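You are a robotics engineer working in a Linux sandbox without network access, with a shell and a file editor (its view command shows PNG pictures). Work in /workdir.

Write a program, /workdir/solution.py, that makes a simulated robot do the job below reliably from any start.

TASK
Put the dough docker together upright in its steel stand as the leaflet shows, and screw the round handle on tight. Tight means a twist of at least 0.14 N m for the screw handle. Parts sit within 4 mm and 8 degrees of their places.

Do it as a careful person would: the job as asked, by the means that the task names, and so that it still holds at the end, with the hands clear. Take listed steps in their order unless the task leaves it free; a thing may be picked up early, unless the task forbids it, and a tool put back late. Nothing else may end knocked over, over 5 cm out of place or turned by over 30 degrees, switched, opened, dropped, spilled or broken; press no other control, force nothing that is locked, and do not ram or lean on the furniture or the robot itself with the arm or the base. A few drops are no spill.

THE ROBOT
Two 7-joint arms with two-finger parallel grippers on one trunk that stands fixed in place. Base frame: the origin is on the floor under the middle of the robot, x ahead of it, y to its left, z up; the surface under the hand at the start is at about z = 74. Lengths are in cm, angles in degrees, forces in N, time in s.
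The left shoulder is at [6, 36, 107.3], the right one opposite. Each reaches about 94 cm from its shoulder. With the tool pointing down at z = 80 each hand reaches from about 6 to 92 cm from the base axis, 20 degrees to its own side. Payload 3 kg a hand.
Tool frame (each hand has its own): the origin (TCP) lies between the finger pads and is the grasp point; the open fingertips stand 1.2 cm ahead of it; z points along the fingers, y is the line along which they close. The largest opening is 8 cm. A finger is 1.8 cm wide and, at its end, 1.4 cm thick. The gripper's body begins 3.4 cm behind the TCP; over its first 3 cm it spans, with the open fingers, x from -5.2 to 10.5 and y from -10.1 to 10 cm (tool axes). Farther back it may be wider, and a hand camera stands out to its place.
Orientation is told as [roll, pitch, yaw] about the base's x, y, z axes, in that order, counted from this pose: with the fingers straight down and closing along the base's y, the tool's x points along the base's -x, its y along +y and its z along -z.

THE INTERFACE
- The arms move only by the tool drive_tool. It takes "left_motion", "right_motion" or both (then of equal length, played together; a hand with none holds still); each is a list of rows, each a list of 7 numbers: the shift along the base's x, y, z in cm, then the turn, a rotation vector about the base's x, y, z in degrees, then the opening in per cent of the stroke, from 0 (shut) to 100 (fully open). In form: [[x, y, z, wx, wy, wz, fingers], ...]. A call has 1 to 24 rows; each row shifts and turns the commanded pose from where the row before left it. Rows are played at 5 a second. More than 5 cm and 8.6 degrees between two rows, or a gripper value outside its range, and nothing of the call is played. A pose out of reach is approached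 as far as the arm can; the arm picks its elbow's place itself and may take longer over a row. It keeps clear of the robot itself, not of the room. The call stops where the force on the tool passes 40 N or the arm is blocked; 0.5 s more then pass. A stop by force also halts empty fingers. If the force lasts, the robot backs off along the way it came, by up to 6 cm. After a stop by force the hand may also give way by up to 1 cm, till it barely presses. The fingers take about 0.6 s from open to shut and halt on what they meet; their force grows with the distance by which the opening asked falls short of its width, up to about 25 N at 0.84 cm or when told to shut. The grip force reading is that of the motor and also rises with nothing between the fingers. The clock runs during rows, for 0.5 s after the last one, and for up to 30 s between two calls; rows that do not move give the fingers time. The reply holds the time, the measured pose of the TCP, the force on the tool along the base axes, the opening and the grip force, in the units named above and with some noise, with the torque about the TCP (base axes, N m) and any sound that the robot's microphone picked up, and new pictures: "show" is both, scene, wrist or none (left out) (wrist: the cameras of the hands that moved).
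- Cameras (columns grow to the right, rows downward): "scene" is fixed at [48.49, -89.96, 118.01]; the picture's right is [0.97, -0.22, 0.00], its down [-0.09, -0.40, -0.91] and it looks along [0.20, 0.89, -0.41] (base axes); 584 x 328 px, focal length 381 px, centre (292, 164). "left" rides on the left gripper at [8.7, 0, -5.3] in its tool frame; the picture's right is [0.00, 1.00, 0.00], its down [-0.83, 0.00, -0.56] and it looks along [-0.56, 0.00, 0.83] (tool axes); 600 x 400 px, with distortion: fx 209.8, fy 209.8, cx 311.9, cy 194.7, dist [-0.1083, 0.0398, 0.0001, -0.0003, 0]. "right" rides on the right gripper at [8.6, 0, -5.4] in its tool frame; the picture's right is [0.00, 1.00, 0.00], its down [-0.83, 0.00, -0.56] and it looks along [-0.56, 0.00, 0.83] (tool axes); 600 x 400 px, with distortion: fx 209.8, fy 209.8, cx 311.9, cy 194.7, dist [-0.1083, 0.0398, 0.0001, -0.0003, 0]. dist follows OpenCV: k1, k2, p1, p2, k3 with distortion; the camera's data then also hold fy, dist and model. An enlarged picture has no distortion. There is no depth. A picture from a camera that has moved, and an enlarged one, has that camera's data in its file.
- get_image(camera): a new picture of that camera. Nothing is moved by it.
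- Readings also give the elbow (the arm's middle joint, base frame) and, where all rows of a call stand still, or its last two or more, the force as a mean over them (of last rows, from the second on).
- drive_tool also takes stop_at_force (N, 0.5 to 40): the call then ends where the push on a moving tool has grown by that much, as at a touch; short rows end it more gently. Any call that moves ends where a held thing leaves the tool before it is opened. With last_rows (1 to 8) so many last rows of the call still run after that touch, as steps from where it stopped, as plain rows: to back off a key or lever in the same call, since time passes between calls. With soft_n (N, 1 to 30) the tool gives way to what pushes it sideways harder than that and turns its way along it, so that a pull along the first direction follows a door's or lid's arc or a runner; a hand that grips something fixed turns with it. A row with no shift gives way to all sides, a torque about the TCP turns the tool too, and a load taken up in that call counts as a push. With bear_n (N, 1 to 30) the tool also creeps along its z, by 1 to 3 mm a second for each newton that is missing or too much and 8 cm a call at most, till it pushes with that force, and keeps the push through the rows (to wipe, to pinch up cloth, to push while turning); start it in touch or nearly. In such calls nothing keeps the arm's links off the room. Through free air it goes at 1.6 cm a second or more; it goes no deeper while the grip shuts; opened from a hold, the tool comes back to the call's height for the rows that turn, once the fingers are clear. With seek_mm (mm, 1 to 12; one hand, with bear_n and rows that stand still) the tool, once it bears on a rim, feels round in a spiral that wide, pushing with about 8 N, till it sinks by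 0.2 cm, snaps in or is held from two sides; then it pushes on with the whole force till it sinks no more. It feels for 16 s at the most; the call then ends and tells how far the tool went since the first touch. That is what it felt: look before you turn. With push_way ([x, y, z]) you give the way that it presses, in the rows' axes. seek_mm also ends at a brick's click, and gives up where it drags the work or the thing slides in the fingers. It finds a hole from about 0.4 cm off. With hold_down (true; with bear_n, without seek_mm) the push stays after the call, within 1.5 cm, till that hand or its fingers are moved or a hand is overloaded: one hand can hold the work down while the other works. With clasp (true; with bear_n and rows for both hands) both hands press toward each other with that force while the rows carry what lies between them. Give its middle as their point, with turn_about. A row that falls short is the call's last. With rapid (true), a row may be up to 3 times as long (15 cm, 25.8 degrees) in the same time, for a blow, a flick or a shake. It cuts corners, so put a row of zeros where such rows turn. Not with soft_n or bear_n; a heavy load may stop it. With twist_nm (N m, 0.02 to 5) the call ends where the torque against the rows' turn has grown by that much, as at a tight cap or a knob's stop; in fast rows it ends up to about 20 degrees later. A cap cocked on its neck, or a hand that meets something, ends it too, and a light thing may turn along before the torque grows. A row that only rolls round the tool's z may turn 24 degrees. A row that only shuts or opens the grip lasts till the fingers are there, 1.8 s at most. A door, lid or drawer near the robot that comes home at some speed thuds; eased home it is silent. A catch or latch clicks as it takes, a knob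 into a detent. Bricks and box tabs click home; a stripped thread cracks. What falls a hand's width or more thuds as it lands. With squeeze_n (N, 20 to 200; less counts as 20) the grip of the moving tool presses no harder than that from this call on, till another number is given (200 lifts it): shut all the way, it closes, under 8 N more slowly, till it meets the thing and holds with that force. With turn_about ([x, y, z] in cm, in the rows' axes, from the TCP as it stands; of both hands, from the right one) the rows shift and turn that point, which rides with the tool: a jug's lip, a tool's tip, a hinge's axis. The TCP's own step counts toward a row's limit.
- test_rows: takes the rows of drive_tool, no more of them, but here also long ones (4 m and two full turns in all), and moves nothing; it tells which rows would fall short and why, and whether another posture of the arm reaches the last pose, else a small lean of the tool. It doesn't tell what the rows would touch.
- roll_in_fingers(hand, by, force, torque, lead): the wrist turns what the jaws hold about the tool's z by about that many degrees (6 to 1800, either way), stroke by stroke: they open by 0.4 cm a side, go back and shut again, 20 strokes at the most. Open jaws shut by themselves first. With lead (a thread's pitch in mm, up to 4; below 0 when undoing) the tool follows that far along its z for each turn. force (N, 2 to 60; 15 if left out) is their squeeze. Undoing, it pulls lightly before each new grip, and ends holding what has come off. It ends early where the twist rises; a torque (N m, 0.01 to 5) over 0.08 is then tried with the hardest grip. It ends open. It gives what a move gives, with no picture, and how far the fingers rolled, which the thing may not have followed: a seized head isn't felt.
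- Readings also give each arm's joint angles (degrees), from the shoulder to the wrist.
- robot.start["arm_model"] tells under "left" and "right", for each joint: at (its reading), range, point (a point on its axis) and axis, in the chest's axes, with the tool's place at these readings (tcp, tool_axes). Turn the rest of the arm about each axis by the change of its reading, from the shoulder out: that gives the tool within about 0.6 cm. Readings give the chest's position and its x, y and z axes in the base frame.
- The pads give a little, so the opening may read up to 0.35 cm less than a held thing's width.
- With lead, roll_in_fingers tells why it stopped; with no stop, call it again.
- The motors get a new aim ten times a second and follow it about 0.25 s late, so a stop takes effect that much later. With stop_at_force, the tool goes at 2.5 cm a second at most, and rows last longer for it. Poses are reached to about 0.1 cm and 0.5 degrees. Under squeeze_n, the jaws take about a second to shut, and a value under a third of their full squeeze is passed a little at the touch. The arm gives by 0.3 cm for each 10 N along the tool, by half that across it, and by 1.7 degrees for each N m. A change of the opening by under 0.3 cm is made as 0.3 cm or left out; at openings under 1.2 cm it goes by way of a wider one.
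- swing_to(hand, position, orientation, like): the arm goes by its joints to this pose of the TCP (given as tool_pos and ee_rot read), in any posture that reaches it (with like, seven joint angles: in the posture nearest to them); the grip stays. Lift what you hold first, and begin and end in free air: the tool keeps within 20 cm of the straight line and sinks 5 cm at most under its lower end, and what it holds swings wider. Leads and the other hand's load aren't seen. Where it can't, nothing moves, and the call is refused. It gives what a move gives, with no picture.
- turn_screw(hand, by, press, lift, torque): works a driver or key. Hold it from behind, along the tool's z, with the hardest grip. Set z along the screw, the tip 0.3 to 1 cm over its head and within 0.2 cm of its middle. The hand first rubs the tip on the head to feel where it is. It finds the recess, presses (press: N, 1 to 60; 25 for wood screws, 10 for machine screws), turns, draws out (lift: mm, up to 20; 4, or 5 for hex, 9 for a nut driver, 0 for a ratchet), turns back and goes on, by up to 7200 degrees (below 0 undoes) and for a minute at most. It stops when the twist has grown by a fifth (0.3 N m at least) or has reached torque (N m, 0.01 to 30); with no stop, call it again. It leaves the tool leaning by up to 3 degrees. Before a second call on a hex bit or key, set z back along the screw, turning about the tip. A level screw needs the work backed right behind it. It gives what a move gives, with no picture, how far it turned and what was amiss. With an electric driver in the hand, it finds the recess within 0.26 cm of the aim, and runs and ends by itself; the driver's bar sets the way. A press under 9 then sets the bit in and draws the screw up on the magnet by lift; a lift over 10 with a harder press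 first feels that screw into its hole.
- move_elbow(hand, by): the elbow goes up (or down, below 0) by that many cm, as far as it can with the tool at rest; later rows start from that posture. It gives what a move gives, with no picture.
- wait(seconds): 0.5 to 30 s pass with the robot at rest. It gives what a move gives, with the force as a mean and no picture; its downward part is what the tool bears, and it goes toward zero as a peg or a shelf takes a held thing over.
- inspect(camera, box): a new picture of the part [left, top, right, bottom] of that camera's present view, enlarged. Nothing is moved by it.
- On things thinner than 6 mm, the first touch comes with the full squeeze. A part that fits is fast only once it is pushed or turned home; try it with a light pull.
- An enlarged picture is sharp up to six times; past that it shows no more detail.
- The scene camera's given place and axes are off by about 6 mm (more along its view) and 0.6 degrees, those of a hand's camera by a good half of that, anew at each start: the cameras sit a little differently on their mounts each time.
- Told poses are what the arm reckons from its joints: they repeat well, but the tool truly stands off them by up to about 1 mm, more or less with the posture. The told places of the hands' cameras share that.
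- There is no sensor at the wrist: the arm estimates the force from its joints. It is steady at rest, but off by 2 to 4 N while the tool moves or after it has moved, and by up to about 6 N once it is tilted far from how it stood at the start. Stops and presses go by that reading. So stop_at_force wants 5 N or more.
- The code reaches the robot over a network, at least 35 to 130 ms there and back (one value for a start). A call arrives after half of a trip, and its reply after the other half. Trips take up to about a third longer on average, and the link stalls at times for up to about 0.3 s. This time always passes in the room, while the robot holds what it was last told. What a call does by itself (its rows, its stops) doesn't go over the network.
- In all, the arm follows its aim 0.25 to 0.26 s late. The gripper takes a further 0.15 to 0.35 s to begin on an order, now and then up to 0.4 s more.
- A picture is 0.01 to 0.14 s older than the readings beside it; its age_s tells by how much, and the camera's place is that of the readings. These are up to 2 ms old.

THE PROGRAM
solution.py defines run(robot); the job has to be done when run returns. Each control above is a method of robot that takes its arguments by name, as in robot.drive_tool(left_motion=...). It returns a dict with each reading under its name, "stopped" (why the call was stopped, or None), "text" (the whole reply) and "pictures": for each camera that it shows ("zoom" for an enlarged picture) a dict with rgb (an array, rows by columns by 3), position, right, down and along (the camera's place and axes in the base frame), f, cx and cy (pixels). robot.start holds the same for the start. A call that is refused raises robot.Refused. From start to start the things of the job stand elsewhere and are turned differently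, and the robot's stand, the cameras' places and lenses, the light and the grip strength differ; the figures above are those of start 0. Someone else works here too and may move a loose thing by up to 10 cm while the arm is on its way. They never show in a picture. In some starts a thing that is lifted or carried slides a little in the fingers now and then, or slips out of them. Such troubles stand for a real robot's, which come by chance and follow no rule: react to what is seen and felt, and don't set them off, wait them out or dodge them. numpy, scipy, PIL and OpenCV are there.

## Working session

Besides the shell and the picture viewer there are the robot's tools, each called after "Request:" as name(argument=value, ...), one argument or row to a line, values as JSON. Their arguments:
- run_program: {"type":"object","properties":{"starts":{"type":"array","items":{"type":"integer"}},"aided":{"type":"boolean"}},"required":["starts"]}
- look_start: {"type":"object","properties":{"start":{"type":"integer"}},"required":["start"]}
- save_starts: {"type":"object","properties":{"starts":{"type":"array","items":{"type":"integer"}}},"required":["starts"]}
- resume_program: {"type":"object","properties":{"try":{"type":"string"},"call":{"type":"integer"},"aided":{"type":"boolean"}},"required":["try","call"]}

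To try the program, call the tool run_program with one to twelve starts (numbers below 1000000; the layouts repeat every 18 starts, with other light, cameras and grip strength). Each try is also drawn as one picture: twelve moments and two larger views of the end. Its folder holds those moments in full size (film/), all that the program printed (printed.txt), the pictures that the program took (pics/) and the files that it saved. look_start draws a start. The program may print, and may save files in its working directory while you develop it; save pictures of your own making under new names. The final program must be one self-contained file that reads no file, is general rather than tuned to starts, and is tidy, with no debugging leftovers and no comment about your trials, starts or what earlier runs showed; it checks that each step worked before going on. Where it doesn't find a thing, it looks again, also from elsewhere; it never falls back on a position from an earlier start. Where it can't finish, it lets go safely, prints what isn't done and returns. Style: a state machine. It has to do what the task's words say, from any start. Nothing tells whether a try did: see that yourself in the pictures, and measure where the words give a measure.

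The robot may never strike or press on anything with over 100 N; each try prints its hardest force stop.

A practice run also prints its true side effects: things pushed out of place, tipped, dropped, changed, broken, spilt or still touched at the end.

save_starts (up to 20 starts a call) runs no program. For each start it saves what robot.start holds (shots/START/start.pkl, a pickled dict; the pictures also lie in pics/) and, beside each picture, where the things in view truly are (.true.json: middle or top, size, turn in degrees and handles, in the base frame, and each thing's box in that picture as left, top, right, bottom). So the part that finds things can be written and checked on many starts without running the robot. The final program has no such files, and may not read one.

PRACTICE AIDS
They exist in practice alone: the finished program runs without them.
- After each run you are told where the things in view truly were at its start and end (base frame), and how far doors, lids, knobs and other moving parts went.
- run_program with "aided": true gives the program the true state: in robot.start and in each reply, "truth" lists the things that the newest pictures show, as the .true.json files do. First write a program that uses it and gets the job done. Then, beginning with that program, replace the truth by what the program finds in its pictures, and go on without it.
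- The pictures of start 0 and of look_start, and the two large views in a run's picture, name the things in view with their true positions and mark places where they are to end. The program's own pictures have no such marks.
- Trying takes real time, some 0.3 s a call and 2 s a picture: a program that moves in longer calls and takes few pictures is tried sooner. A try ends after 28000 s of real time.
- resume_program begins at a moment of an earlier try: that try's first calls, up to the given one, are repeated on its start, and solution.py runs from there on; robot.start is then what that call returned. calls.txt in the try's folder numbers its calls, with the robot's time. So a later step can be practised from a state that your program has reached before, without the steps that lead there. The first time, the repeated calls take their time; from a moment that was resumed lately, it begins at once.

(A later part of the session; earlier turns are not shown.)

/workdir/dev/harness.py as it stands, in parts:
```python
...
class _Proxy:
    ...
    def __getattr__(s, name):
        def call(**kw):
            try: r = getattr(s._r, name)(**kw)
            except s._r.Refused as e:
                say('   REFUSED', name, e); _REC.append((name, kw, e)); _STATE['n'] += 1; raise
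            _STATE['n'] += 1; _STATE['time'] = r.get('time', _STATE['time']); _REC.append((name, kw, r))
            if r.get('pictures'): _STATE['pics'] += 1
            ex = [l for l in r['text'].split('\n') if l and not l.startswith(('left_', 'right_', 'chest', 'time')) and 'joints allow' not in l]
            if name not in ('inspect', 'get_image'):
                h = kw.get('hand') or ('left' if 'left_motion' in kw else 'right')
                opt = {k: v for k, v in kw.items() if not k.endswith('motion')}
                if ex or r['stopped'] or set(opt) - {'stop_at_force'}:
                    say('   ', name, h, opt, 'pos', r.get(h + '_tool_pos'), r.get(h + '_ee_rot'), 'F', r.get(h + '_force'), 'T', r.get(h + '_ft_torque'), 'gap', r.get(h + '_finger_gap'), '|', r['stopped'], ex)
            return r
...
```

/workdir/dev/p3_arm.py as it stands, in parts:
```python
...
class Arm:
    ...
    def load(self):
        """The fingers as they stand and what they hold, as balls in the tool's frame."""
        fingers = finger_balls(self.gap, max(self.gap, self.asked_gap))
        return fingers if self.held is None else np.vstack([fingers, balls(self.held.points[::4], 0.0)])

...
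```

```bash
cd /workdir; ls -la --time-style=full-iso runs/012*/log.txt; cut -c1-200 runs/012_start1/log.txt | grep -vE 'STATE (choose|aim|lower|verify|pick)' | grep -vE 'mouth|fit#' | head -90
```

```text
-rw-r--r-- 1 agent agent 68376 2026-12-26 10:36:20.512274284 +0000 runs/012_start1/log.txt
-rw-r--r-- 1 agent agent 12369 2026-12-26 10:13:55.691157216 +0000 runs/012_start12/log.txt
[0 t0] STATE calibrate 0
[7 t7]   calib left [-0.21  0.01  0.13] [-0.2   0.21 -0.15] score 0.98
[13 t11]   calib right [-0.2  -0.18  0.31] [-0.17 -0.36 -0.03] score 0.96
[13 t11] STATE survey 0
[30 t27]   views [14, 16, 18, 20, 23, 25, 27, 29] tones [ 0.29 -0.44  4.91  0.26 -0.44  4.93]
[30 t27]   fixtures stand [64.68 -3.64] 1.8 0.73; leaflet [81.03 -8.24] -0.9 0.92; axle board [ 63.63 -27.64] 0.2 0.70; pin wheel board [62.82 19.65] 0.2 0.74
[30 t27]   loose axle [ 70.61 -22.12]; guide wheel [ 55.2 -36.4]; guide wheel [ 53.6 -24.4]; spacer [ 61.2 -17.2]; spacer [ 61.6 -38. ]; spacer [ 77.2 -34. ]; pin wheel [64.4 23.6]; pin wheel [68.4 10
[34 t32]   plan axle right [ 70.59 -22.06  92.09  -0.04  -0.19  15.  ] held [ 0.   0.  -2.7] tau 0 gap 2.8 sunk 0.02 (0.6s)
[46 t45]   inhand#2 axle [45] [ 0.2  -0.02 -2.59] moved [ 0.21 -0.02  0.15] [-0.04 -0.86 -0.59] scores [0.76 0.79 0.07 0.19] gap 0.97
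[66 t67]   plan guide wheel right [ 55.23 -36.32  76.71  -0.13   9.67  15.61] held [-0.17  0.    0.99] tau 10 gap 7.0 sunk 0.06 (0.4s)
[78 t81]   inhand#8 guide wheel [77] [-0.12 -0.06  1.08] moved [-0.02 -0.06  0.08] [0.09 0.04 0.85] scores [0.86 0.86 0.27 0.24] gap 5.09
[85 t89]     drive_tool right {} pos [64.57, -3.48, 92.84] [-0.4, 10.0, 30.9] F [-0.8, -0.3, -0.1] T [0.35, -0.18, 0.02] gap 6.99 | None ['heard: thud']
[92 t97]   plan pin wheel left [ 64.12  23.73  76.56   0.06  -0.62 -18.64] held [ 0.  -0.   0.3] tau 0 gap 7.2 sunk 0.10 (0.3s)
[97 t104]     drive_tool left {} pos [64.12, 23.79, 76.48] [0.0, -0.5, -18.3] F [-1.3, -0.1, 0.3] T [-0.17, -0.12, -0.02] gap 6.48 | stopped in row 1 (left hand): the force on the tool passed its limi
[97 t104] SETBACK the fingers closed to 6.5 cm on the pin wheel
[97 t104] STATE recover 2
[98 t106]     drive_tool left {} pos [64.18, 23.83, 81.47] [0.1, -0.5, -18.2] F [-0.4, 0.7, -0.4] T [-0.21, -0.21, -0.08] gap 0.0 | None ['stops so far: 1, the hardest at 40 N']
[98 t106] STATE survey 2
[99 t109]     drive_tool left {} pos [41.98, 35.99, 101.99] [0.2, -0.2, -0.2] F [0.0, 0.2, -0.9] T [-0.13, 0.0, -0.15] gap 7.96 | None ['stops so far: 1, the hardest at 40 N']
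[101 t111]     drive_tool left {} pos [65.99, 36.05, 102.03] [0.2, 0.1, -0.3] F [-0.3, -0.1, -0.1] T [-0.24, -0.08, -0.11] gap 7.96 | None ['stops so far: 1, the hardest at 40 N']
[103 t113]     drive_tool left {} pos [66.03, 10.03, 102.08] [0.2, -0.1, -0.1] F [-0.3, 1.3, 1.1] T [-0.39, -0.06, 0.01] gap 7.96 | None ['stops so far: 1, the hardest at 40 N']
[105 t115]     drive_tool left {} pos [45.99, 12.09, 102.01] [0.1, -0.2, -0.1] F [0.1, -0.9, -0.1] T [0.1, -0.15, -0.08] gap 7.96 | None ['stops so far: 1, the hardest at 40 N']
[107 t117]     drive_tool left {} pos [41.94, 36.07, 102.07] [0.0, -0.1, -0.2] F [0.2, -1.4, -0.8] T [-0.06, 0.05, -0.11] gap 7.96 | None ['stops so far: 1, the hardest at 40 N']
[108 t118]     drive_tool right {} pos [42.02, -35.96, 101.91] [0.2, 0.1, -0.1] F [0.2, -1.3, -0.5] T [0.37, 0.08, 0.15] gap 8.0 | None ['stops so far: 1, the hardest at 40 N']
[110 t120]     drive_tool right {} pos [65.99, -35.94, 101.87] [0.2, 0.3, -0.1] F [0.8, -1.4, -0.5] T [0.26, 0.31, 0.0] gap 8.0 | None ['stops so far: 1, the hardest at 40 N']
[112 t122]     drive_tool right {} pos [65.99, -9.99, 101.94] [0.1, 0.2, -0.1] F [-0.2, -2.1, -1.8] T [0.39, -0.09, -0.01] gap 8.0 | None ['stops so far: 1, the hardest at 40 N']
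[114 t124]     drive_tool right {} pos [45.98, -11.97, 101.92] [0.3, 0.0, -0.1] F [0.2, -0.7, 0.2] T [0.4, 0.08, 0.08] gap 8.0 | None ['stops so far: 1, the hardest at 40 N']
[115 t124]   views [99, 101, 103, 105, 108, 110, 112, 114] tones [ 0.29 -0.44  4.88  0.26 -0.44  4.96]
[115 t124]   fixtures stand [64.73 -3.51] -0.1 0.73; leaflet [81.03 -8.25] -0.9 0.93; axle board [ 63.69 -27.63] -0.1 0.77; pin wheel board [62.87 19.64] 0.2 0.73; axle [64.54 -3.56] -0.1 0.00; guide 
[115 t124]   loose guide wheel [ 53.6 -24.4]; spacer [ 61.2 -17.2]; spacer [ 61.9  -38.24]; spacer [ 77.2 -34. ]; pin wheel [64.4 23.6]; pin wheel [68.4 10.4]; pin wheel [58.8 10.8]; pin wheel [48. 26
[116 t127]     drive_tool right {} pos [41.94, -35.98, 101.87] [0.3, 0.1, -0.1] F [-0.6, -0.3, -1.2] T [0.03, 0.02, 0.01] gap 8.0 | None ['stops so far: 1, the hardest at 40 N']
[117 t129]     drive_tool left {} pos [55.77, 32.43, 99.01] [-0.1, 0.0, -11.8] F [0.6, -0.2, -0.1] T [-0.21, -0.02, 0.07] gap 7.96 | None ['stops so far: 1, the hardest at 40 N']
[119 t131]     drive_tool left {} pos [65.27, 3.19, 98.96] [0.0, -0.1, -12.1] F [-0.9, 0.4, 0.3] T [-0.33, -0.28, -0.04] gap 7.96 | None ['stops so far: 1, the hardest at 40 N']
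[120 t131]   plan pin wheel left [ 64.19  23.55  76.56  -0.07  -0.72 -15.04] held [0.  0.  0.3] tau 0 gap 7.2 sunk 0.10 (0.3s)
[121 t134]     drive_tool left {} pos [64.17, 23.58, 80.88] [0.1, -0.7, -14.9] F [0.3, 0.2, 0.7] T [-0.16, 0.08, -0.04] gap 7.16 | None ['stops so far: 1, the hardest at 40 N']
[123 t135]     drive_tool left {} pos [64.12, 23.69, 78.88] [0.1, -0.7, -14.9] F [-0.4, 0.1, 0.7] T [-0.25, -0.21, -0.04] gap 7.16 | None ['stops so far: 1, the hardest at 40 N']
[124 t137]     drive_tool left {'stop_at_force': 10} pos [64.15, 23.7, 76.51] [0.0, -0.7, -14.9] F [-0.6, 1.4, 2.3] T [-0.44, 0.0, -0.2] gap 7.16 | None ['stops so far: 1, the hardest at 40 N']
[125 t139]     drive_tool left {} pos [64.17, 23.68, 76.53] [0.1, -0.7, -14.9] F [-1.1, 1.0, 3.0] T [-0.32, -0.08, -0.19] gap 5.26 | None ['stops so far: 1, the hardest at 40 N']
[126 t140]     drive_tool left {} pos [64.16, 23.69, 80.84] [0.1, -0.7, -14.9] F [-0.3, 0.2, -1.1] T [-0.14, -0.14, -0.05] gap 5.26 | None ['stops so far: 1, the hardest at 40 N']
[127 t143]     drive_tool left {} pos [69.99, -2.52, 98.75] [-0.1, -0.5, -44.7] F [-0.2, 0.9, 0.9] T [-0.22, -0.12, 0.03] gap 5.26 | None ['stops so far: 1, the hardest at 40 N']
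[129 t145]     drive_tool left {} pos [63.67, -11.49, 98.74] [0.1, 0.0, -45.1] F [0.0, 0.2, -0.9] T [-0.34, 0.0, -0.03] gap 5.26 | None ['stops so far: 1, the hardest at 40 N']
[131 t145]   inhand#15 pin wheel [130] [0.07 0.01 0.53] moved [0.07 0.01 0.08] [ 0.55  0.45 -0.02] scores [0.68 0.68 0.15 0.2 ] gap 5.26
[132 t146]     drive_tool left {} pos [64.53, -3.45, 98.26] [0.5, -0.7, -44.8] F [-0.1, 0.2, -0.5] T [-0.25, -0.06, -0.05] gap 5.26 | None ['stops so far: 1, the hardest at 40 N']
[133 t147]     drive_tool left {} pos [64.53, -3.45, 96.3] [0.5, -0.6, -44.8] F [0.2, -0.2, -0.5] T [-0.35, 0.03, 0.04] gap 5.26 | None ['stops so far: 1, the hardest at 40 N']
[134 t148]     drive_tool left {} pos [64.53, -3.45, 96.3] [0.5, -0.6, -45.3] F [0.3, -0.6, 0.0] T [-0.25, 0.08, 0.04] gap 5.26 | None ['stops so far: 1, the hardest at 40 N']
[135 t149]     drive_tool left {} pos [64.59, -3.56, 96.29] [0.5, -0.6, -45.3] F [0.4, 0.0, -0.1] T [-0.31, 0.13, 0.01] gap 5.26 | None ['stops so far: 1, the hardest at 40 N']
[136 t150]     drive_tool left {} pos [64.55, -3.47, 96.29] [0.5, -0.6, -44.8] F [-0.1, 0.0, 0.5] T [-0.34, 0.1, -0.06] gap 5.26 | None ['stops so far: 1, the hardest at 40 N']
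[137 t152]     drive_tool left {'stop_at_force': 7} pos [64.48, -3.49, 92.36] [0.5, -0.6, -44.8] F [0.1, -0.2, -0.4] T [-0.01, 0.0, 0.0] gap 5.26 | None ['stops so far: 1, the hardest at 40 N']
[138 t153]     drive_tool left {} pos [64.48, -3.49, 92.36] [0.5, -0.6, -44.8] F [0.1, -0.2, -0.3] T [-0.01, 0.0, -0.02] gap 7.16 | None ['stops so far: 1, the hardest at 40 N']
[139 t155]     drive_tool left {} pos [64.48, -3.49, 97.9] [0.5, -0.6, -44.8] F [-0.4, 0.6, 0.4] T [-0.2, -0.09, -0.11] gap 7.16 | None ['stops so far: 1, the hardest at 40 N']
[141 t158]     drive_tool left {} pos [41.9, 35.92, 101.92] [0.0, 0.0, 0.1] F [-0.4, -1.0, -1.0] T [-0.03, -0.26, -0.12] gap 7.96 | None ['stops so far: 1, the hardest at 40 N']
[142 t160]     drive_tool right {} pos [53.73, -27.02, 98.91] [0.1, 0.2, 18.7] F [0.2, 0.0, -0.8] T [0.1, 0.19, 0.05] gap 8.0 | None ['stops so far: 1, the hardest at 40 N']
[144 t162]     drive_tool right {} pos [59.63, 3.2, 98.9] [0.1, 0.2, 18.7] F [1.4, 0.6, -0.4] T [0.05, 0.04, -0.1] gap 8.0 | None ['stops so far: 1, the hardest at 40 N']
[145 t162]   plan spacer right [ 61.34 -16.84  76.17   0.    29.45 -89.99] held [-0.49  0.    0.87] tau 80 gap 4.0 sunk -0.06 (0.6s)
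[146 t168]     drive_tool right {} pos [61.33, -16.89, 80.3] [0.1, 29.8, -90.2] F [-1.9, -0.5, -0.2] T [0.08, -0.07, -0.16] gap 4.01 | None ['stops so far: 1, the hardest at 40 N']
[148 t169]     drive_tool right {} pos [61.26, -16.84, 78.56] [0.6, 29.4, -90.3] F [-0.2, 0.1, -0.4] T [-0.02, 0.02, -0.04] gap 4.01 | None ['stops so far: 1, the hardest at 40 N']
[149 t170]     drive_tool right {} pos [61.31, -16.86, 78.71] [0.1, 29.3, -90.1] F [-0.6, -0.3, -0.4] T [0.03, -0.12, -0.2] gap 4.01 | None ['stops so far: 1, the hardest at 40 N']
[150 t171]     drive_tool right {'stop_at_force': 10} pos [61.32, -16.85, 76.18] [0.1, 29.3, -90.0] F [-0.6, 0.2, -1.0] T [0.01, -0.02, 0.02] gap 4.01 | None ['stops so far: 1, the hardest at 40 N']
[151 t172]     drive_tool right {} pos [61.32, -16.86, 76.17] [0.1, 29.3, -90.0] F [-0.8, 0.0, -0.9] T [0.01, -0.04, 0.02] gap 2.07 | None ['stops so far: 1, the hardest at 40 N']
[152 t174]     drive_tool right {} pos [61.31, -16.88, 80.68] [0.1, 29.3, -90.0] F [0.2, -0.4, -3.1] T [0.25, -0.05, -0.04] gap 2.05 | None ['stops so far: 1, the hardest at 40 N']
[152 t174] STATE set_down 3
[153 t178]     drive_tool right {} pos [75.99, -48.38, 78.48] [-0.1, 50.1, -105.1] F [-0.6, -0.9, -0.9] T [-0.03, -0.09, 0.1] gap 2.05 | None ['stops so far: 1, the hardest at 40 N']
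[154 t178]   inhand#20 spacer [153] [-0.44  0.07  0.89] moved [ 0.04  0.07 -0.01] [0.05 0.73 1.51] scores [0.83 0.83 0.83 0.83] gap 2.05
[155 t179]     drive_tool right {} pos [75.89, -48.36, 77.14] [1.6, 49.3, -102.8] F [-0.8, -0.3, -2.5] T [0.03, 0.0, -0.02] gap 2.05 | None ['stops so far: 1, the hardest at 40 N']
[156 t180]     drive_tool right {'stop_at_force': 6} pos [75.87, -48.33, 75.85] [1.7, 49.1, -102.6] F [-0.5, 0.0, -2.1] T [0.04, -0.07, 0.14] gap 2.05 | None ['stops so far: 1, the hardest at 40 N']
[157 t181]     drive_tool right {} pos [75.87, -48.33, 75.85] [1.7, 49.1, -102.6] F [-0.4, 0.0, -2.7] T [0.05, -0.08, 0.15] gap 4.16 | None ['stops so far: 1, the hardest at 40 N']
[158 t183]     drive_tool right {} pos [75.87, -48.34, 81.87] [1.8, 49.1, -102.6] F [-2.0, 1.7, -2.4] T [-0.11, -0.1, -0.32] gap 4.16 | None ['stops so far: 1, the hardest at 40 N']
[159 t186]     drive_tool right {} pos [66.78, -59.73, 99.01] [-0.2, -0.1, -9.7] F [-0.3, 1.2, -1.2] T [-0.03, -0.23, -0.18] gap 4.16 | None ['stops so far: 1, the hardest at 40 N']
[161 t189]     drive_tool right {} pos [77.43, -30.19, 99.03] [-0.3, -0.1, -9.8] F [0.5, -0.1, 0.4] T [0.12, 0.06, -0.02] gap 4.16 | None ['stops so far: 1, the hardest at 40 N']
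[162 t189]   plan spacer right [ 76.32 -48.07  75.37  -0.71  -1.05  -5.59] held [0.02 0.   0.85] tau 0 gap 4.0 sunk 0.30 (0.4s)
[163 t192]     drive_tool right {} pos [76.35, -48.06, 79.55] [-0.7, -0.9, -5.4] F [0.1, -1.7, -0.3] T [0.43, -0.12, 0.0] gap 4.16 | None ['stops so far: 1, the hardest at 40 N']
[165 t193]     drive_tool right {} pos [76.33, -47.95, 77.85] [-0.7, -1.0, -3.9] F [-0.2, -0.1, 0.6] T [0.01, 0.0, -0.03] gap 4.16 | None ['stops so far: 1, the hardest at 40 N']
[166 t194]     drive_tool right {} pos [76.13, -47.95, 77.72] [-0.2, -0.8, -3.4] F [0.1, 0.2, 0.6] T [0.02, -0.05, 0.17] gap 4.16 | None ['stops so far: 1, the hardest at 40 N']
[167 t194]     drive_tool right {} pos [76.15, -47.96, 77.69] [-0.3, -0.7, -3.9] F [-0.1, -0.8, 1.0] T [0.21, -0.04, 0.28] gap 4.16 | None ['stops so far: 1, the hardest at 40 N']
[168 t195]     drive_tool right {} pos [76.25, -47.94, 77.8] [-0.1, -1.2, -3.9] F [-0.5, -0.7, 0.3] T [0.21, -0.03, 0.14] gap 4.16 | None ['stops so far: 1, the hardest at 40 N']
[169 t197]     drive_tool right {'stop_at_force': 10} pos [76.23, -48.03, 75.26] [-0.1, -1.2, -3.9] F [0.5, 0.4, -1.4] T [0.12, 0.07, 0.11] gap 4.16 | None ['stops so far: 1, the hardest at 40 N']
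[170 t198]     drive_tool right {} pos [76.24, -48.02, 75.27] [0.0, -1.2, -3.9] F [0.3, 0.8, -1.4] T [0.08, 0.12, 0.14] gap 1.98 | None ['stops so far: 1, the hardest at 40 N']
[171 t200]     drive_tool right {} pos [76.26, -47.99, 79.79] [-0.1, -1.2, -3.9] F [0.7, 0.4, -1.3] T [-0.04, 0.22, -0.03] gap 1.98 | None ['stops so far: 1, the hardest at 40 N']
[172 t203]     drive_tool right {} pos [69.76, -12.27, 99.08] [0.3, -0.7, -15.1] F [1.4, -0.8, 0.6] T [0.25, 0.18, -0.14] gap 1.98 | None ['stops so far: 1, the hardest at 40 N']
[174 t204]     drive_tool right {} pos [66.94, -1.6, 99.09] [0.3, -0.7, -15.1] F [-0.6, 0.6, -2.3] T [0.01, -0.08, 0.03] gap 1.98 | None ['stops so far: 1, the hardest at 40 N']
[176 t204]   inhand#23 spacer [175] [0.15 0.02 0.86] moved [0.1  0.02 0.  ] [-0.14  0.54 -2.07] scores [0.86 0.85 0.29 0.17] gap 1.98
[177 t206]     drive_tool right {} pos [64.68, -3.66, 98.37] [0.2, -1.1, -2.5] F [0.8, 0.7, -2.0] T [0.01, 0.16, 0.21] gap 1.98 | None ['stops so far: 1, the hardest at 40 N']
[178 t207]     drive_tool right {} pos [64.67, -3.59, 96.38] [0.2, -1.0, -2.6] F [-2.3, 1.9, 0.5] T [-0.04, -0.19, 0.08] gap 1.98 | None ['stops so far: 1, the hardest at 40 N']
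[179 t208]     drive_tool right {} pos [64.67, -3.59, 96.39] [0.2, -1.1, -2.0] F [-0.8, 0.3, 0.8] T [0.05, -0.1, 0.03] gap 1.98 | None ['stops so far: 1, the hardest at 40 N']
[180 t209]     drive_tool right {} pos [64.68, -3.58, 96.31] [0.1, -0.6, -2.0] F [0.0, -0.7, 0.6] T [-0.02, -0.02, 0.06] gap 1.98 | None ['stops so far: 1, the hardest at 40 N']
[181 t211]     drive_tool right {'stop_at_force': 7} pos [64.66, -3.59, 92.56] [0.0, -0.6, -2.1] F [-1.2, -0.6, -0.9] T [0.41, -0.08, 0.11] gap 1.98 | None ['stops so far: 1, the hardest at 40 N']
[182 t212]     drive_tool right {} pos [64.67, -3.59, 92.58] [0.0, -0.6, -2.4] F [0.1, 0.1, 0.0] T [0.27, -0.09, 0.07] gap 3.97 | None ['stops so far: 1, the hardest at 40 N']
[183 t214]     drive_tool right {} pos [64.67, -3.54, 98.05] [0.0, -0.6, -2.4] F [-0.7, -0.8, 0.0] T [0.36, -0.06, -0.08] gap 3.97 | None ['stops so far: 1, the hardest at 40 N']
[185 t216]     drive_tool right {} pos [42.0, -35.95, 101.92] [-0.1, 0.1, 0.1] F [-0.5, -0.1, -0.3] T [0.05, -0.02, -0.23] gap 7.98 | None ['stops so far: 1, the hardest at 40 N']
[186 t219]     drive_tool left {} pos [66.97, 24.92, 98.93] [0.0, -0.1, -22.0] F [-0.5, -0.5, -0.1] T [-0.09, -0.03, -0.11] gap 7.96 | None ['stops so far: 1, the hardest at 40 N']
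```

View /workdir/runs/012_start1/film.png

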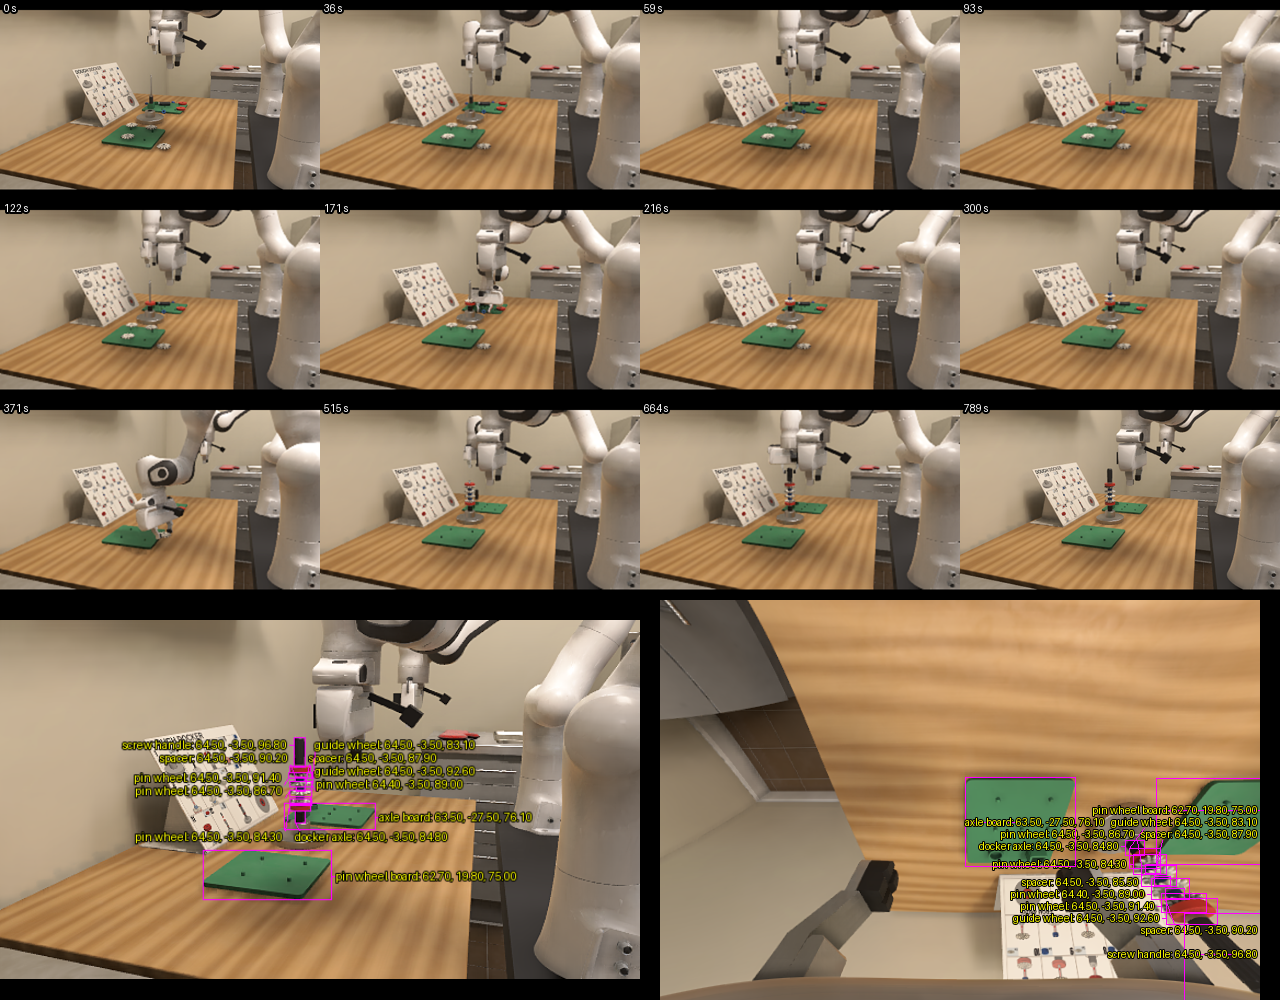

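```bash
cd /workdir && cat > lg.sh <<'E'
#!/bin/bash
# lg.sh run [from] [to]  compact log
f=$(ls -d runs/$1* | head -1)/log.txt
grep -vE "None \['stops so far[^']*'\]$" $f | grep -vE 'STATE (choose|aim|lower|verify|pick)' | awk -v a=${2:-0} -v b=${3:-99999} '{n=substr($1,2)+0} n>=a && n<=b' | sed -e 's/  */ /g' | cut -c1-${W:-190}
E
chmod +x lg.sh; sed -i "s/'joints allow' not in l\]/'joints allow' not in l and 'stops so far' not in l]/" dev/harness.py
python3 - <<'E'
import pickle
R=pickle.load(open('runs/012_start1/rec.pkl','rb'))
for i in (93,94,95,96):
    n,k,r=R['rec'][i]; print(i,n,{a:(b if 'motion' not in a else len(b)) for a,b in k.items()},r['left_tool_pos'],r['left_force'],r['left_finger_gap'],r['left_grip_force'],r['stopped'],r['time'])
print([l for l in R['rec'][96][2]['text'].split('\n') if not l.startswith(('left','right','chest'))])
E
./lg.sh 012_start1/ 340 | grep -v 'mouth' | head -70
```

```text
Traceback (most recent call last):
  File "<stdin>", line 4, in <module>
KeyError: 'left_tool_pos'
grep: runs/012_start1/calls.txt/log.txt: Not a directory
```

```bash
cd /workdir && ./lg.sh 012_start12 | head -80
```

```text
[0 t0] STATE calibrate 0
[7 t6] calib left [ 0.06 -0.03 0.4 ] [-0.06 -0.04 -0.13] score 0.93
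[13 t11] calib right [-0.21 0.04 0.15] [-0.42 -0.01 -0. ] score 0.96
[13 t11] STATE survey 0
[30 t27] views [14, 16, 18, 20, 23, 25, 27, 29] tones [ 0.21 -0.4 5.08 0.26 -0.43 5.09]
[30 t27] fixtures stand [74.53 11.44] 0.1 0.72; leaflet [90.46 11.8 ] -0.4 0.87; axle board [ 72.53 -12.83] 5.1 0.70; pin wheel board [72.88 34.95] -1.0 0.63
[30 t27] loose axle [79.01 -6.73]; guide wheel [ 61.2 -23.2]; guide wheel [ 84.4 -22. ]; spacer [ 73.6 -22.4]; spacer [84.4 -9.2]; spacer [78. 1.2]; pin wheel [81.2 43.6]; pin wheel [62.4 27
[34 t32] fit#0 axle [31, 33] [78.83 -6.61 94.69] axis [-0. 0. 1.] tilt 0.0 yaw 4.7 score 0.72 (0.0s)
[38 t36] fit#1 spacer [35, 37] [85.3 -8.91 74.66] axis [ 1. -0.07 0.02] tilt 88.7 yaw 73.5 score 0.86 (0.2s)
[42 t41] fit#2 handle [39, 41] [72.75 -9.19 76.24] axis [ 0.86 -0.51 0.01] tilt 89.4 yaw 49.7 score 0.56 (0.5s)
[42 t41] fit#3 handle [39, 41] [72.42 -9.12 76.51] axis [ 0.86 -0.51 -0.01] tilt 90.3 yaw 62.0 score 0.68 (0.1s)
[42 t41] fit#4 handle [39, 41] [72.41 -9.12 76.53] axis [ 0.86 -0.51 -0.01] tilt 90.3 yaw 74.2 score 0.70 (0.4s)
[42 t41] plan axle right [ 78.83 -6.61 92.09 -0.03 -19.99 34.75] held [-0.92 0. -2.54] tau 20 gap 2.8 sunk 0.10 (0.8s)
[44 t45] fit#5 axle [31, 33, 43] [78.84 -6.59 94.72] axis [-0. -0. 1.] tilt 0.0 yaw 4.4 score 0.74 (0.0s)
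[55 t56] inhand#6 axle [54] [-0.73 -0.02 -2.4 ] moved [ 0.15 -0. 0.1 ] [-0.07 -0.95 -0.69] scores [0.72 0.72 0.12 0.19] gap 0.98
[55 t56] mouth#7 [51, 53] [74.61 11.58 73.85] axis [0. 0. 1.] tilt 0.0 yaw -0.1 score 0.70
[65 t68] fit#8 axle [62, 64] [74.5 11.46 94.53] axis [0. 0. 1.] tilt 0.3 yaw -0.0 score 0.79 (0.0s)
[69 t72] fit#9 guide wheel [66, 68] [ 61.21 -22.86 75.48] axis [-0.42 -0.04 0.9 ] tilt 25.2 yaw 179.8 score 0.95 (0.2s)
[69 t72] plan guide wheel right [ 61.19 -22.81 76.06 -6.56 15.47 17.68] held [-0.13 0. 0.48] tau 40 gap 7.0 sunk 0.08 (0.4s)
[71 t76] fit#10 guide wheel [66, 68, 70] [ 61.17 -22.91 75.44] axis [-0.42 -0.04 0.9 ] tilt 25.3 yaw 179.1 score 0.95 (0.0s)
[80 t88] inhand#11 guide wheel [79] [-0.05 0.05 0.49] moved [0.11 0.05 0.02] [ 0.1 -0.26 1.56] scores [0.91 0.91 0.83 0.44] gap 5.11
[80 t88] mouth#12 [76, 78] [74.46 11.44 94.52] axis [ 0. -0. 1.] tilt 0.3 yaw -0.0 score 0.69
[89 t98] fit#13 guide wheel [88] [74.41 11.5 82.87] axis [0. 0.01 1. ] tilt 0.4 yaw -1.5 score 0.86 (0.0s)
[94 t108] fit#14 pin wheel [91, 93] [80.86 43.7 76.03] axis [-0.01 -0. 1. ] tilt 0.6 yaw 18.6 score 0.74 (0.4s)
[94 t108] plan pin wheel left [80.86 43.7 76.6 0.03 -0.63 3.59] held [0.01 0. 0.7 ] tau 0 gap 7.2 sunk -0.13 (0.2s)
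[96 t112] fit#15 pin wheel [91, 93, 95] [80.86 43.66 75.92] axis [-0.01 -0. 1. ] tilt 0.4 yaw 18.5 score 0.73 (0.1s)
[105 t122] inhand#16 pin wheel [104] [0.07 0.01 0.76] moved [0.02 0.01 0.09] [0.09 0.46 0.03] scores [0.65 0.65 0.14 0.2 ] gap 5.25
[105 t122] mouth#17 [101, 103] [74.51 11.47 94.54] axis [-0. 0. 1.] tilt 0.1 yaw -0.1 score 0.64
[114 t132] fit#18 pin wheel [113] [74.49 11.48 84.28] axis [-0.01 -0. 1. ] tilt 0.4 yaw -0.6 score 0.66 (0.1s)
[119 t140] fit#19 spacer [116, 118] [ 73.64 -22.49 75.61] axis [-0.02 -0.01 1. ] tilt 1.1 yaw 6.2 score 0.92 (0.2s)
[119 t140] plan spacer right [ 73.63 -22.49 76.71 -1.15 -20.1 111.58] held [ 0.34 -0. 0.94] tau 20 gap 4.0 sunk 0.10 (1.0s)
[121 t145] fit#20 spacer [116, 118, 120] [ 73.58 -22.48 75.6 ] axis [ 0. -0.01 1. ] tilt 0.6 yaw 8.4 score 0.92 (0.0s)
[131 t156] inhand#21 spacer [130] [0.26 0. 1. ] moved [-0.06 0. 0.07] [-0.14 0.02 0.53] scores [0.93 0.93 0.23 0.24] gap 2.1
[131 t156] mouth#22 [127, 129] [74.45 11.49 94.52] axis [-0. -0. 1.] tilt 0.2 yaw -0.1 score 0.79
[140 t166] fit#23 spacer [139] [74.52 11.5 85.27] axis [-0.01 -0.01 1. ] tilt 0.8 yaw 1.3 score 0.74 (0.0s)
[145 t173] fit#24 pin wheel [142, 144] [62.2 26.96 76.03] axis [-0.01 0. 1. ] tilt 0.4 yaw -3.1 score 0.72 (0.4s)
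[145 t173] plan pin wheel left [ 62.2 26.96 76.6 0.03 -0.36 -18.14] held [0. 0. 0.7] tau 0 gap 7.2 sunk -0.13 (0.3s)
[147 t177] fit#25 pin wheel [142, 144, 146] [62.21 27.06 75.94] axis [-0.01 -0. 1. ] tilt 0.3 yaw -3.0 score 0.72 (0.1s)
[157 t188] inhand#26 pin wheel [156] [-0. 0.02 0.77] moved [0. 0.02 0.06] [0.32 0.36 0. ] scores [0.64 0.64 0.17 0.17] gap 5.25
[157 t188] mouth#27 [153, 155] [74.48 11.48 94.57] axis [-0. 0. 1.] tilt 0.1 yaw -0.0 score 0.66
[166 t198] fit#28 pin wheel [165] [74.5 11.51 86.72] axis [-0.01 0. 1. ] tilt 0.5 yaw -0.1 score 0.56 (0.1s)
[166 t198] plan spacer None sunk 0.35 (0.1s)
[170 t202] fit#29 spacer [167, 169] [79.12 1.18 74.19] axis [-0.01 0.01 1. ] tilt 0.8 yaw 19.9 score 0.88 (0.2s)
[170 t202] plan spacer None sunk 0.32 (0.4s)
[170 t202] SETBACK no spacer is in sight and within reach
[170 t202] STATE recover 5
[171 t204] STATE survey 5
[188 t224] views [172, 174, 176, 178, 181, 183, 185, 187] tones [ 0.21 -0.4 5.11 0.26 -0.43 5.05]
[188 t224] fixtures stand [74.61 11.58] -0.1 0.72; leaflet [90.52 11.79] -0.4 0.87; axle board [ 72.53 -12.8 ] 5.1 0.79; pin wheel board [72.94 35. ] -1.3 0.72; axle [74.48 11.48] -0.0 0.00;
[188 t224] loose guide wheel [ 84.4 -22. ]; spacer [85.3 -8.91]; spacer [79.12 1.18]; pin wheel [82.8 34.4]; pin wheel [64.4 42. ]; handle [72.42 -9.12]
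[188 t224] plan spacer None sunk 0.35 (0.1s)
[188 t224] plan spacer None sunk 0.32 (0.4s)
[188 t224] SETBACK no spacer is in sight and within reach
[188 t224] STATE recover 5
[188 t224] STATE survey 5
[206 t244] views [190, 192, 194, 196, 199, 201, 203, 205] tones [ 0.2 -0.4 5.12 0.26 -0.43 5.05]
[206 t244] fixtures stand [74.61 11.58] -0.1 0.72; leaflet [90.52 11.78] -0.4 0.88; axle board [ 72.55 -12.79] 5.1 0.79; pin wheel board [72.94 34.99] -1.3 0.74; axle [74.48 11.48] -0.0 0.00
[206 t244] loose guide wheel [ 84.4 -22. ]; spacer [85.3 -8.91]; spacer [79.12 1.18]; pin wheel [82.8 34.4]; pin wheel [64.4 42. ]; handle [73.6 -9.6]
[206 t244] plan spacer None sunk 0.35 (0.1s)
[206 t244] plan spacer None sunk 0.32 (0.4s)
[206 t244] SETBACK no spacer is in sight and within reach
[206 t244] STATE recover 5
[206 t244] STATE survey 5
[228 t271] views [208, 210, 212, 214, 216, 219, 221, 223, 225, 227] tones [ 0.21 -0.41 5.09 0.26 -0.44 5.07]
[228 t271] fixtures stand [74.61 11.58] -0.1 0.72; leaflet [90.57 11.77] -0.4 0.93; axle board [ 72.56 -12.74] 5.0 0.81; pin wheel board [73.01 35.04] -1.1 0.74; axle [74.48 11.48] -0.0 0.00
[228 t271] loose guide wheel [ 84.8 -21.6]; spacer [85.3 -8.91]; spacer [79.12 1.18]; pin wheel [82.8 34.4]; pin wheel [64.4 42. ]; handle [73.2 -9.2]
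[228 t271] plan spacer None sunk 0.35 (0.1s)
[228 t271] plan spacer None sunk 0.32 (0.4s)
[228 t271] SETBACK no spacer is in sight and within reach
[228 t271] STATE recover 5
[228 t271] STATE survey 5
[246 t292] views [230, 232, 234, 236, 239, 241, 243, 245] tones [ 0.21 -0.4 5.12 0.26 -0.43 5.09]
[246 t292] fixtures stand [74.61 11.58] -0.1 0.72; leaflet [90.49 11.8 ] -0.4 0.86; axle board [ 72.55 -12.77] 5.1 0.81; pin wheel board [72.95 35. ] -1.2 0.73; axle [74.48 11.48] -0.0 0.00;
[246 t292] loose guide wheel [ 84.8 -21.6]; spacer [85.3 -8.91]; spacer [79.12 1.18]; pin wheel [64.4 42. ]; pin wheel [82.8 34.4]; handle [73.6 -9.6]
[246 t292] plan spacer None sunk 0.35 (0.1s)
[246 t292] plan spacer None sunk 0.32 (0.4s)
[246 t292] SETBACK no spacer is in sight and within reach
[246 t292] STATE recover 5
[246 t292] STATE survey 5
[268 t319] views [248, 250, 252, 254, 256, 259, 261, 263, 265, 267] tones [ 0.21 -0.41 5.1 0.26 -0.44 5.1 ]
```

```bash
cd /workdir && sed -i 's|f=$(ls -d runs/$1\* . head -1)/log.txt|f=$( (ls -d runs/$1 2>/dev/null \|\| ls -d runs/$1*) \| head -1)/log.txt|' lg.sh; cat lg.sh | head -3; cat dev/tl.py; cat dev/s_measure.py; ls runs/012_start12/ck*; ./lg.sh 012_start1 340 | grep -v 'mouth' | head -70
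```

```text
#!/bin/bash
# lg.sh run [from] [to]  compact log
f=$( (ls -d runs/$1 2>/dev/null || ls -d runs/$1*) | head -1)/log.txt
import pickle,sys,os,json,time
from PIL import Image
_src=''.join(open(f'/workdir/dev/{n}').read() for n in sorted(os.listdir('/workdir/dev')) if n[0]=='p' and n[1].isdigit() and n.endswith('.py'))
exec(compile(_src,'sol','exec'),globals())
np.set_printoptions(precision=3,suppress=True,linewidth=170)
def load(run): return pickle.load(open(f'/workdir/runs/{run}/log.pkl','rb'))
def draw(view,items,gamma=0.8):
    im=np.clip((np.exp(view.logs)-6)/255,0,1)**gamma*255; im=np.ascontiguousarray(im.astype(np.uint8))
    for shape,place in items:
        p,n,c=shape.edges(place,view,300)
        for u,cc in zip(view.project(carry(place,p)),c): cv2.circle(im,tuple(np.round(u*8).astype(int)),7,(255,255,0) if cc else (0,255,255),-1,cv2.LINE_AA,3)
    return im
def sheet(ims,cols=3,sc=1.0,name='/tmp/m.png'):
    w,h=int(600*sc),int(400*sc); M=Image.new('RGB',(cols*w,((len(ims)+cols-1)//cols)*h))
    for k,im in enumerate(ims):
        im=Image.fromarray(im); M.paste(im.resize((int(im.width*sc),int(im.height*sc)),Image.LANCZOS),((k%cols)*w,(k//cols)*h))
    M.save(name)
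def toolf(e,h=None):
    h=h or e['cam']; return frame_of(np.r_[e['state'][h+'_tool_pos'],e['state'][h+'_ee_rot']])
def corr_from(run):
    out={}
    L=load(run)
    for h in('left','right'):
        E=[e for e in L if e['cam']==h and e['tag'].startswith('finger') and e['tag'].split()[1] in('100','25')]
        mount=inverse(toolf(E[0]))@View(E[0]['pic']).camera; S=[]
        for e in E:
            v=View(e['pic']); v.camera=mount; S.append((v,pads_shape(e['state'][h+'_finger_gap'])))
        F,sc=fit(S,np.eye(4),[.4,.4,.4,.3,.3,.3],search=0.8,slack=1,reaches=(12,8,5))
        F,sc=fit(S,F,[.4,.4,.4,.3,.3,.3],slack=.05,reaches=(6,4,3,3))
        out[h]=inverse(mount)@inverse(F)@mount
    return out
def views(run,corr,tone=(.25,-.40,4.85)):
    V=[]
    for e in load(run):
        v=View(e['pic'],tone); v.tag=e['tag']; v.e=e
        if e['cam']!='scene': v.camera=v.camera@corr[e['cam']]; v.tool=toolf(e)
        V.append(v)
    return V
def tune(make,q,vs,guess,spread,steps,rounds=3,search=0.5):
    q=np.array(q,float); P=[fit([(v,make(q)) for v in g],G,spread,search=search)[0] for g,G in zip(vs,guess)]
    def cost(q):
        s=make(q); return np.mean([fit([(v,s) for v in g],p,spread,reaches=(5,4,3,3))[1] for g,p in zip(vs,P)])
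    best=cost(q)
    for r in range(rounds):
        for i in range(len(q)):
            for sg in(1,-1):
                while steps[i]:
                    t=q.copy(); t[i]+=sg*steps[i]/2**r; c=cost(t)
                    if c>best+1e-3: best,q=c,t
                    else: break
        P=[fit([(v,make(q)) for v in g],p,spread,reaches=(8,5,4,3))[0] for g,p in zip(vs,P)]
    return q,best,P
SAVE=False
def SCRIPT(j):
    j.calibrate(); j.survey()
    for p in list(j.scene.loose): j.measure(p)
    SNAP=_snapshot(j); _pk.dump(('choose',SNAP,{k:v for k,v in j.arms[0].readings.items() if k!='pictures'}),open('ck_9999.pkl','wb'))
runs/012_start12/ck_0030.pkl
runs/012_start12/ck_0050.pkl
runs/012_start12/ck_0065.pkl
runs/012_start12/ck_0075.pkl
runs/012_start12/ck_0089.pkl
runs/012_start12/ck_0100.pkl
runs/012_start12/ck_0114.pkl
runs/012_start12/ck_0126.pkl
runs/012_start12/ck_0140.pkl
runs/012_start12/ck_0152.pkl
runs/012_start12/ck_0166.pkl
runs/012_start12/ck_0170.pkl
runs/012_start12/ck_0188.pkl
runs/012_start12/ck_0206.pkl
runs/012_start12/ck_0228.pkl
runs/012_start12/ck_0246.pkl
runs/012_start12/ck_0268.pkl
runs/012_start12/ck_0286.pkl
runs/012_start12/ck_0308.pkl
runs/012_start12/ck_0326.pkl
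[341 t420] fit#56 handle [338, 340] [ 64.85 -29.57 76.5 ] axis [-0.96 -0.27 -0.03] tilt 91.6 yaw -53.2 score 0.78 (0.5s)
[341 t420] plan handle right [ 64.85 -29.58 77.35 -0. -1.72 15.91] held [0.03 0. 0.85] tau 90 gap 4.2 sunk 0.00 (1.3s)
[343 t425] fit#57 handle [338, 340, 342] [ 64.77 -29.6 76.47] axis [-0.96 -0.27 -0.03] tilt 91.6 yaw -46.6 score 0.79 (0.0s)
[347 t430] STATE set_down 10
[350 t438] inhand#58 handle [349] [0.11 0.06 1. ] moved [0.03 0.06 0.15] [-0.05 -0.48 0.19] scores [0.81 0.8 0.46 0.38] gap 2.26
[352 t441] drive_tool right {'stop_at_force': 6} pos [47.96, 0.01, 76.23] [-0.2, 0.9, -150.1] F [0.4, 2.8, 0.9] T [-0.14, 0.12, -0.14] gap 2.26 | stopped in row 1 (right hand): the force on 
[358 t451] fit#59 handle [355, 357] [48.14 0.03 75.15] axis [0.87 0.5 0. ] tilt 89.7 yaw 100.7 score 0.63 (0.5s)
[358 t451] fit#60 handle [355, 357] [48.13 0.02 75.15] axis [0.87 0.5 0. ] tilt 89.7 yaw 115.9 score 0.64 (0.5s)
[358 t451] plan handle right [ 49.78 0.97 75.55 -0. -19.74 209.77] held [-1.68 0. 0.93] tau 70 gap 4.2 sunk 0.09 (3.3s)
[361 t463] fit#61 handle [355, 357, 360] [48.14 0.05 75.19] axis [ 0.87 0.5 -0. ] tilt 90.3 yaw 125.1 score 0.62 (0.0s)
[367 t470] STATE set_down 10
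[370 t477] inhand#62 handle [369] [-1.85 -0.11 1.04] moved [-0.21 -0.1 0.04] [ 0.06 -0.69 0.85] scores [0.74 0.76 0.36 0.71] gap 2.3
[379 t489] fit#63 handle [376, 378] [ 75.99 -48.07 77.63] axis [-0.01 -0. 1. ] tilt 0.6 yaw 10.2 score 0.50 (0.6s)
[379 t489] fit#64 handle [376, 378] [ 76.07 -48.05 76.99] axis [ 0.02 0. -1. ] tilt 179.0 yaw -8.6 score 0.58 (0.1s)
[379 t489] fit#65 handle [376, 378] [ 76.1 -48. 77.32] axis [0.01 0.03 1. ] tilt 1.5 yaw -5.0 score 0.43 (0.5s)
[379 t489] fit#66 handle [376, 378] [ 76.08 -48.05 76.97] axis [ 0.02 0. -1. ] tilt 179.0 yaw -11.4 score 0.57 (0.1s)
[379 t489] plan handle None sunk 0.08 (0.2s)
[379 t489] SETBACK no handle is in sight and within reach
[379 t489] STATE recover 10
[381 t493] STATE survey 10
[399 t512] views [383, 385, 387, 389, 392, 394, 396, 398] tones [ 0.29 -0.44 4.8 0.26 -0.45 4.91]
[399 t512] fixtures stand [64.73 -3.51] -0.1 0.73; leaflet [81.01 -8.27] -0.9 0.93; axle board [ 63.66 -27.62] -0.1 0.81; pin wheel board [62.89 19.67] 0.2 0.79; axle [64.54 -3.53] -0.1 0.00
[399 t512] loose pin wheel [ 95.6 -28.8]; handle [ 77.6 -49.2]
[403 t518] fit#67 handle [400, 402] [ 78.23 -49.02 74.82] axis [-0.91 0.4 0.08] tilt 85.7 yaw 141.8 score 0.15 (0.7s)
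[403 t518] fit#68 handle [400, 402] [ 78.5 -49.21 74.39] axis [ 0.87 -0.44 -0.21] tilt 101.9 yaw 148.9 score 0.18 (0.1s)
[407 t523] fit#69 handle [404, 406] [ 76.08 -48.04 77.37] axis [0.01 0.02 1. ] tilt 1.4 yaw -9.6 score 0.43 (0.6s)
[407 t523] fit#70 handle [404, 406] [ 76. -48.03 77.62] axis [-0.02 0.01 1. ] tilt 1.3 yaw -4.5 score 0.51 (0.1s)
[407 t523] fit#71 handle [404, 406] [ 75.99 -48.02 77.64] axis [-0.01 0.01 1. ] tilt 0.8 yaw 14.1 score 0.53 (0.6s)
[407 t523] fit#72 handle [404, 406] [ 76.08 -48.08 77.48] axis [-0.02 -0. 1. ] tilt 1.0 yaw 13.0 score 0.50 (0.1s)
[407 t523] plan handle right [ 75.96 -48. 79.73 -0.52 -1.2 -4.49] held [ 0.01 -0. 2.2 ] tau 0 gap 4.2 sunk -0.09 (1.1s)
[409 t528] fit#73 handle [404, 406, 408] [ 76.1 -48.04 77.4 ] axis [-0.02 0. 1. ] tilt 1.1 yaw 1.2 score 0.52 (0.0s)
[419 t540] inhand#74 handle [418] [-0.17 -0.05 2.4 ] moved [-0.15 -0.05 0.14] [-0.14 9.05 0.98] scores [0.63 0.64 0.39 0.85] gap 2.34
[419 t540] STATE set_down 10
[421 t545] inhand#76 handle [420] [-0.18 0.06 2.43] moved [-0.01 0.11 0.03] [0.14 0.04 0.38] scores [0.66 0.64 0.44 0.65] gap 2.34
[430 t555] fit#77 handle [427, 429] [ 76.12 -48.2 77.57] axis [-0.01 0. 1. ] tilt 0.3 yaw 12.8 score 0.60 (0.6s)
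[430 t555] fit#78 handle [427, 429] [ 76.11 -48.2 77.61] axis [-0.01 0. 1. ] tilt 0.4 yaw 6.8 score 0.58 (0.6s)
[430 t555] fit#79 handle [427, 429] [ 76.13 -48.19 77.56] axis [-0. -0. 1.] tilt 0.3 yaw 6.0 score 0.60 (0.1s)
[430 t555] plan handle right [ 76.12 -48.2 79.71 0.06 -0.26 -9. ] held [ 0. -0. 2.2] tau 0 gap 4.2 sunk -0.05 (1.1s)
[432 t560] fit#80 handle [427, 429, 431] [ 76.22 -48.15 77.35] axis [-0.01 0. 1. ] tilt 0.6 yaw 7.9 score 0.55 (0.1s)
[441 t570] inhand#81 handle [440] [ 0.03 -0.04 2.17] moved [ 0.03 -0.04 0.05] [ -1.21 6.04 -29.09] scores [0.62 0.88 0.54 0.88] gap 2.32
[446 t575] STATE screw 10
[447 t577] drive_tool right {'stop_at_force': 7} pos [64.5, -3.63, 100.16] [0.2, -5.7, 31.1] F [1.5, -0.2, -1.0] T [0.23, 0.27, -0.13] gap 2.32 | stopped in row 1 (right hand): the force on 
[448 t594] drive_tool right {'bear_n': 5, 'seek_mm': 3, 'push_way': [0, 0, -1]} pos [64.54, -3.97, 99.6] [0.9, -5.7, 31.6] F [-1.3, 2.3, 4.2] T [0.31, 0.22, 0.02] gap 2.32 | None ['the right
[449 t595] drive_tool right {'stop_at_force': 7} pos [64.64, -3.93, 99.59] [0.8, -5.6, 31.2] F [0.2, 1.4, -1.6] T [0.24, 0.07, 0.06] gap 2.32 | stopped in row 1 (right hand): the force on th
[451 t598] STATE tighten 10
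[454 t664] roll_in_fingers right {'hand': 'right', 'by': 900, 'force': 20, 'torque': 0.25, 'lead': 1.25} pos [64.51, -3.59, 99.17] [0.7, 0.7, -59.3] F [-0.7, 1.7, -0.1] T [-0.01, 0.09, 0.13]
[456 t728] roll_in_fingers right {'hand': 'right', 'by': 900, 'force': 20, 'torque': 0.25, 'lead': 1.25} pos [64.53, -3.52, 98.98] [0.3, 0.6, -59.8] F [0.9, 0.2, -0.7] T [-0.06, 0.29, -0.09]
[458 t766] roll_in_fingers right {'hand': 'right', 'by': 900, 'force': 20, 'torque': 0.25, 'lead': 1.25} pos [64.53, -3.47, 99.2] [-0.1, 0.6, 70.3] F [1.9, 1.6, -1.0] T [-0.16, 0.44, -0.05] 
[460 t780] roll_in_fingers right {'hand': 'right', 'by': 900, 'force': 20, 'torque': 0.25, 'lead': 1.25} pos [64.56, -3.62, 99.32] [0.2, 0.0, 52.2] F [-0.1, 1.5, -0.7] T [-0.02, 0.08, -0.07]
[465 t785] fit#83 handle [462, 464] [64.54 -3.6 96.85] axis [-0.01 0. 1. ] tilt 0.5 yaw 4.0 score 0.58 (0.0s)
[465 t785] STATE finish 11
```

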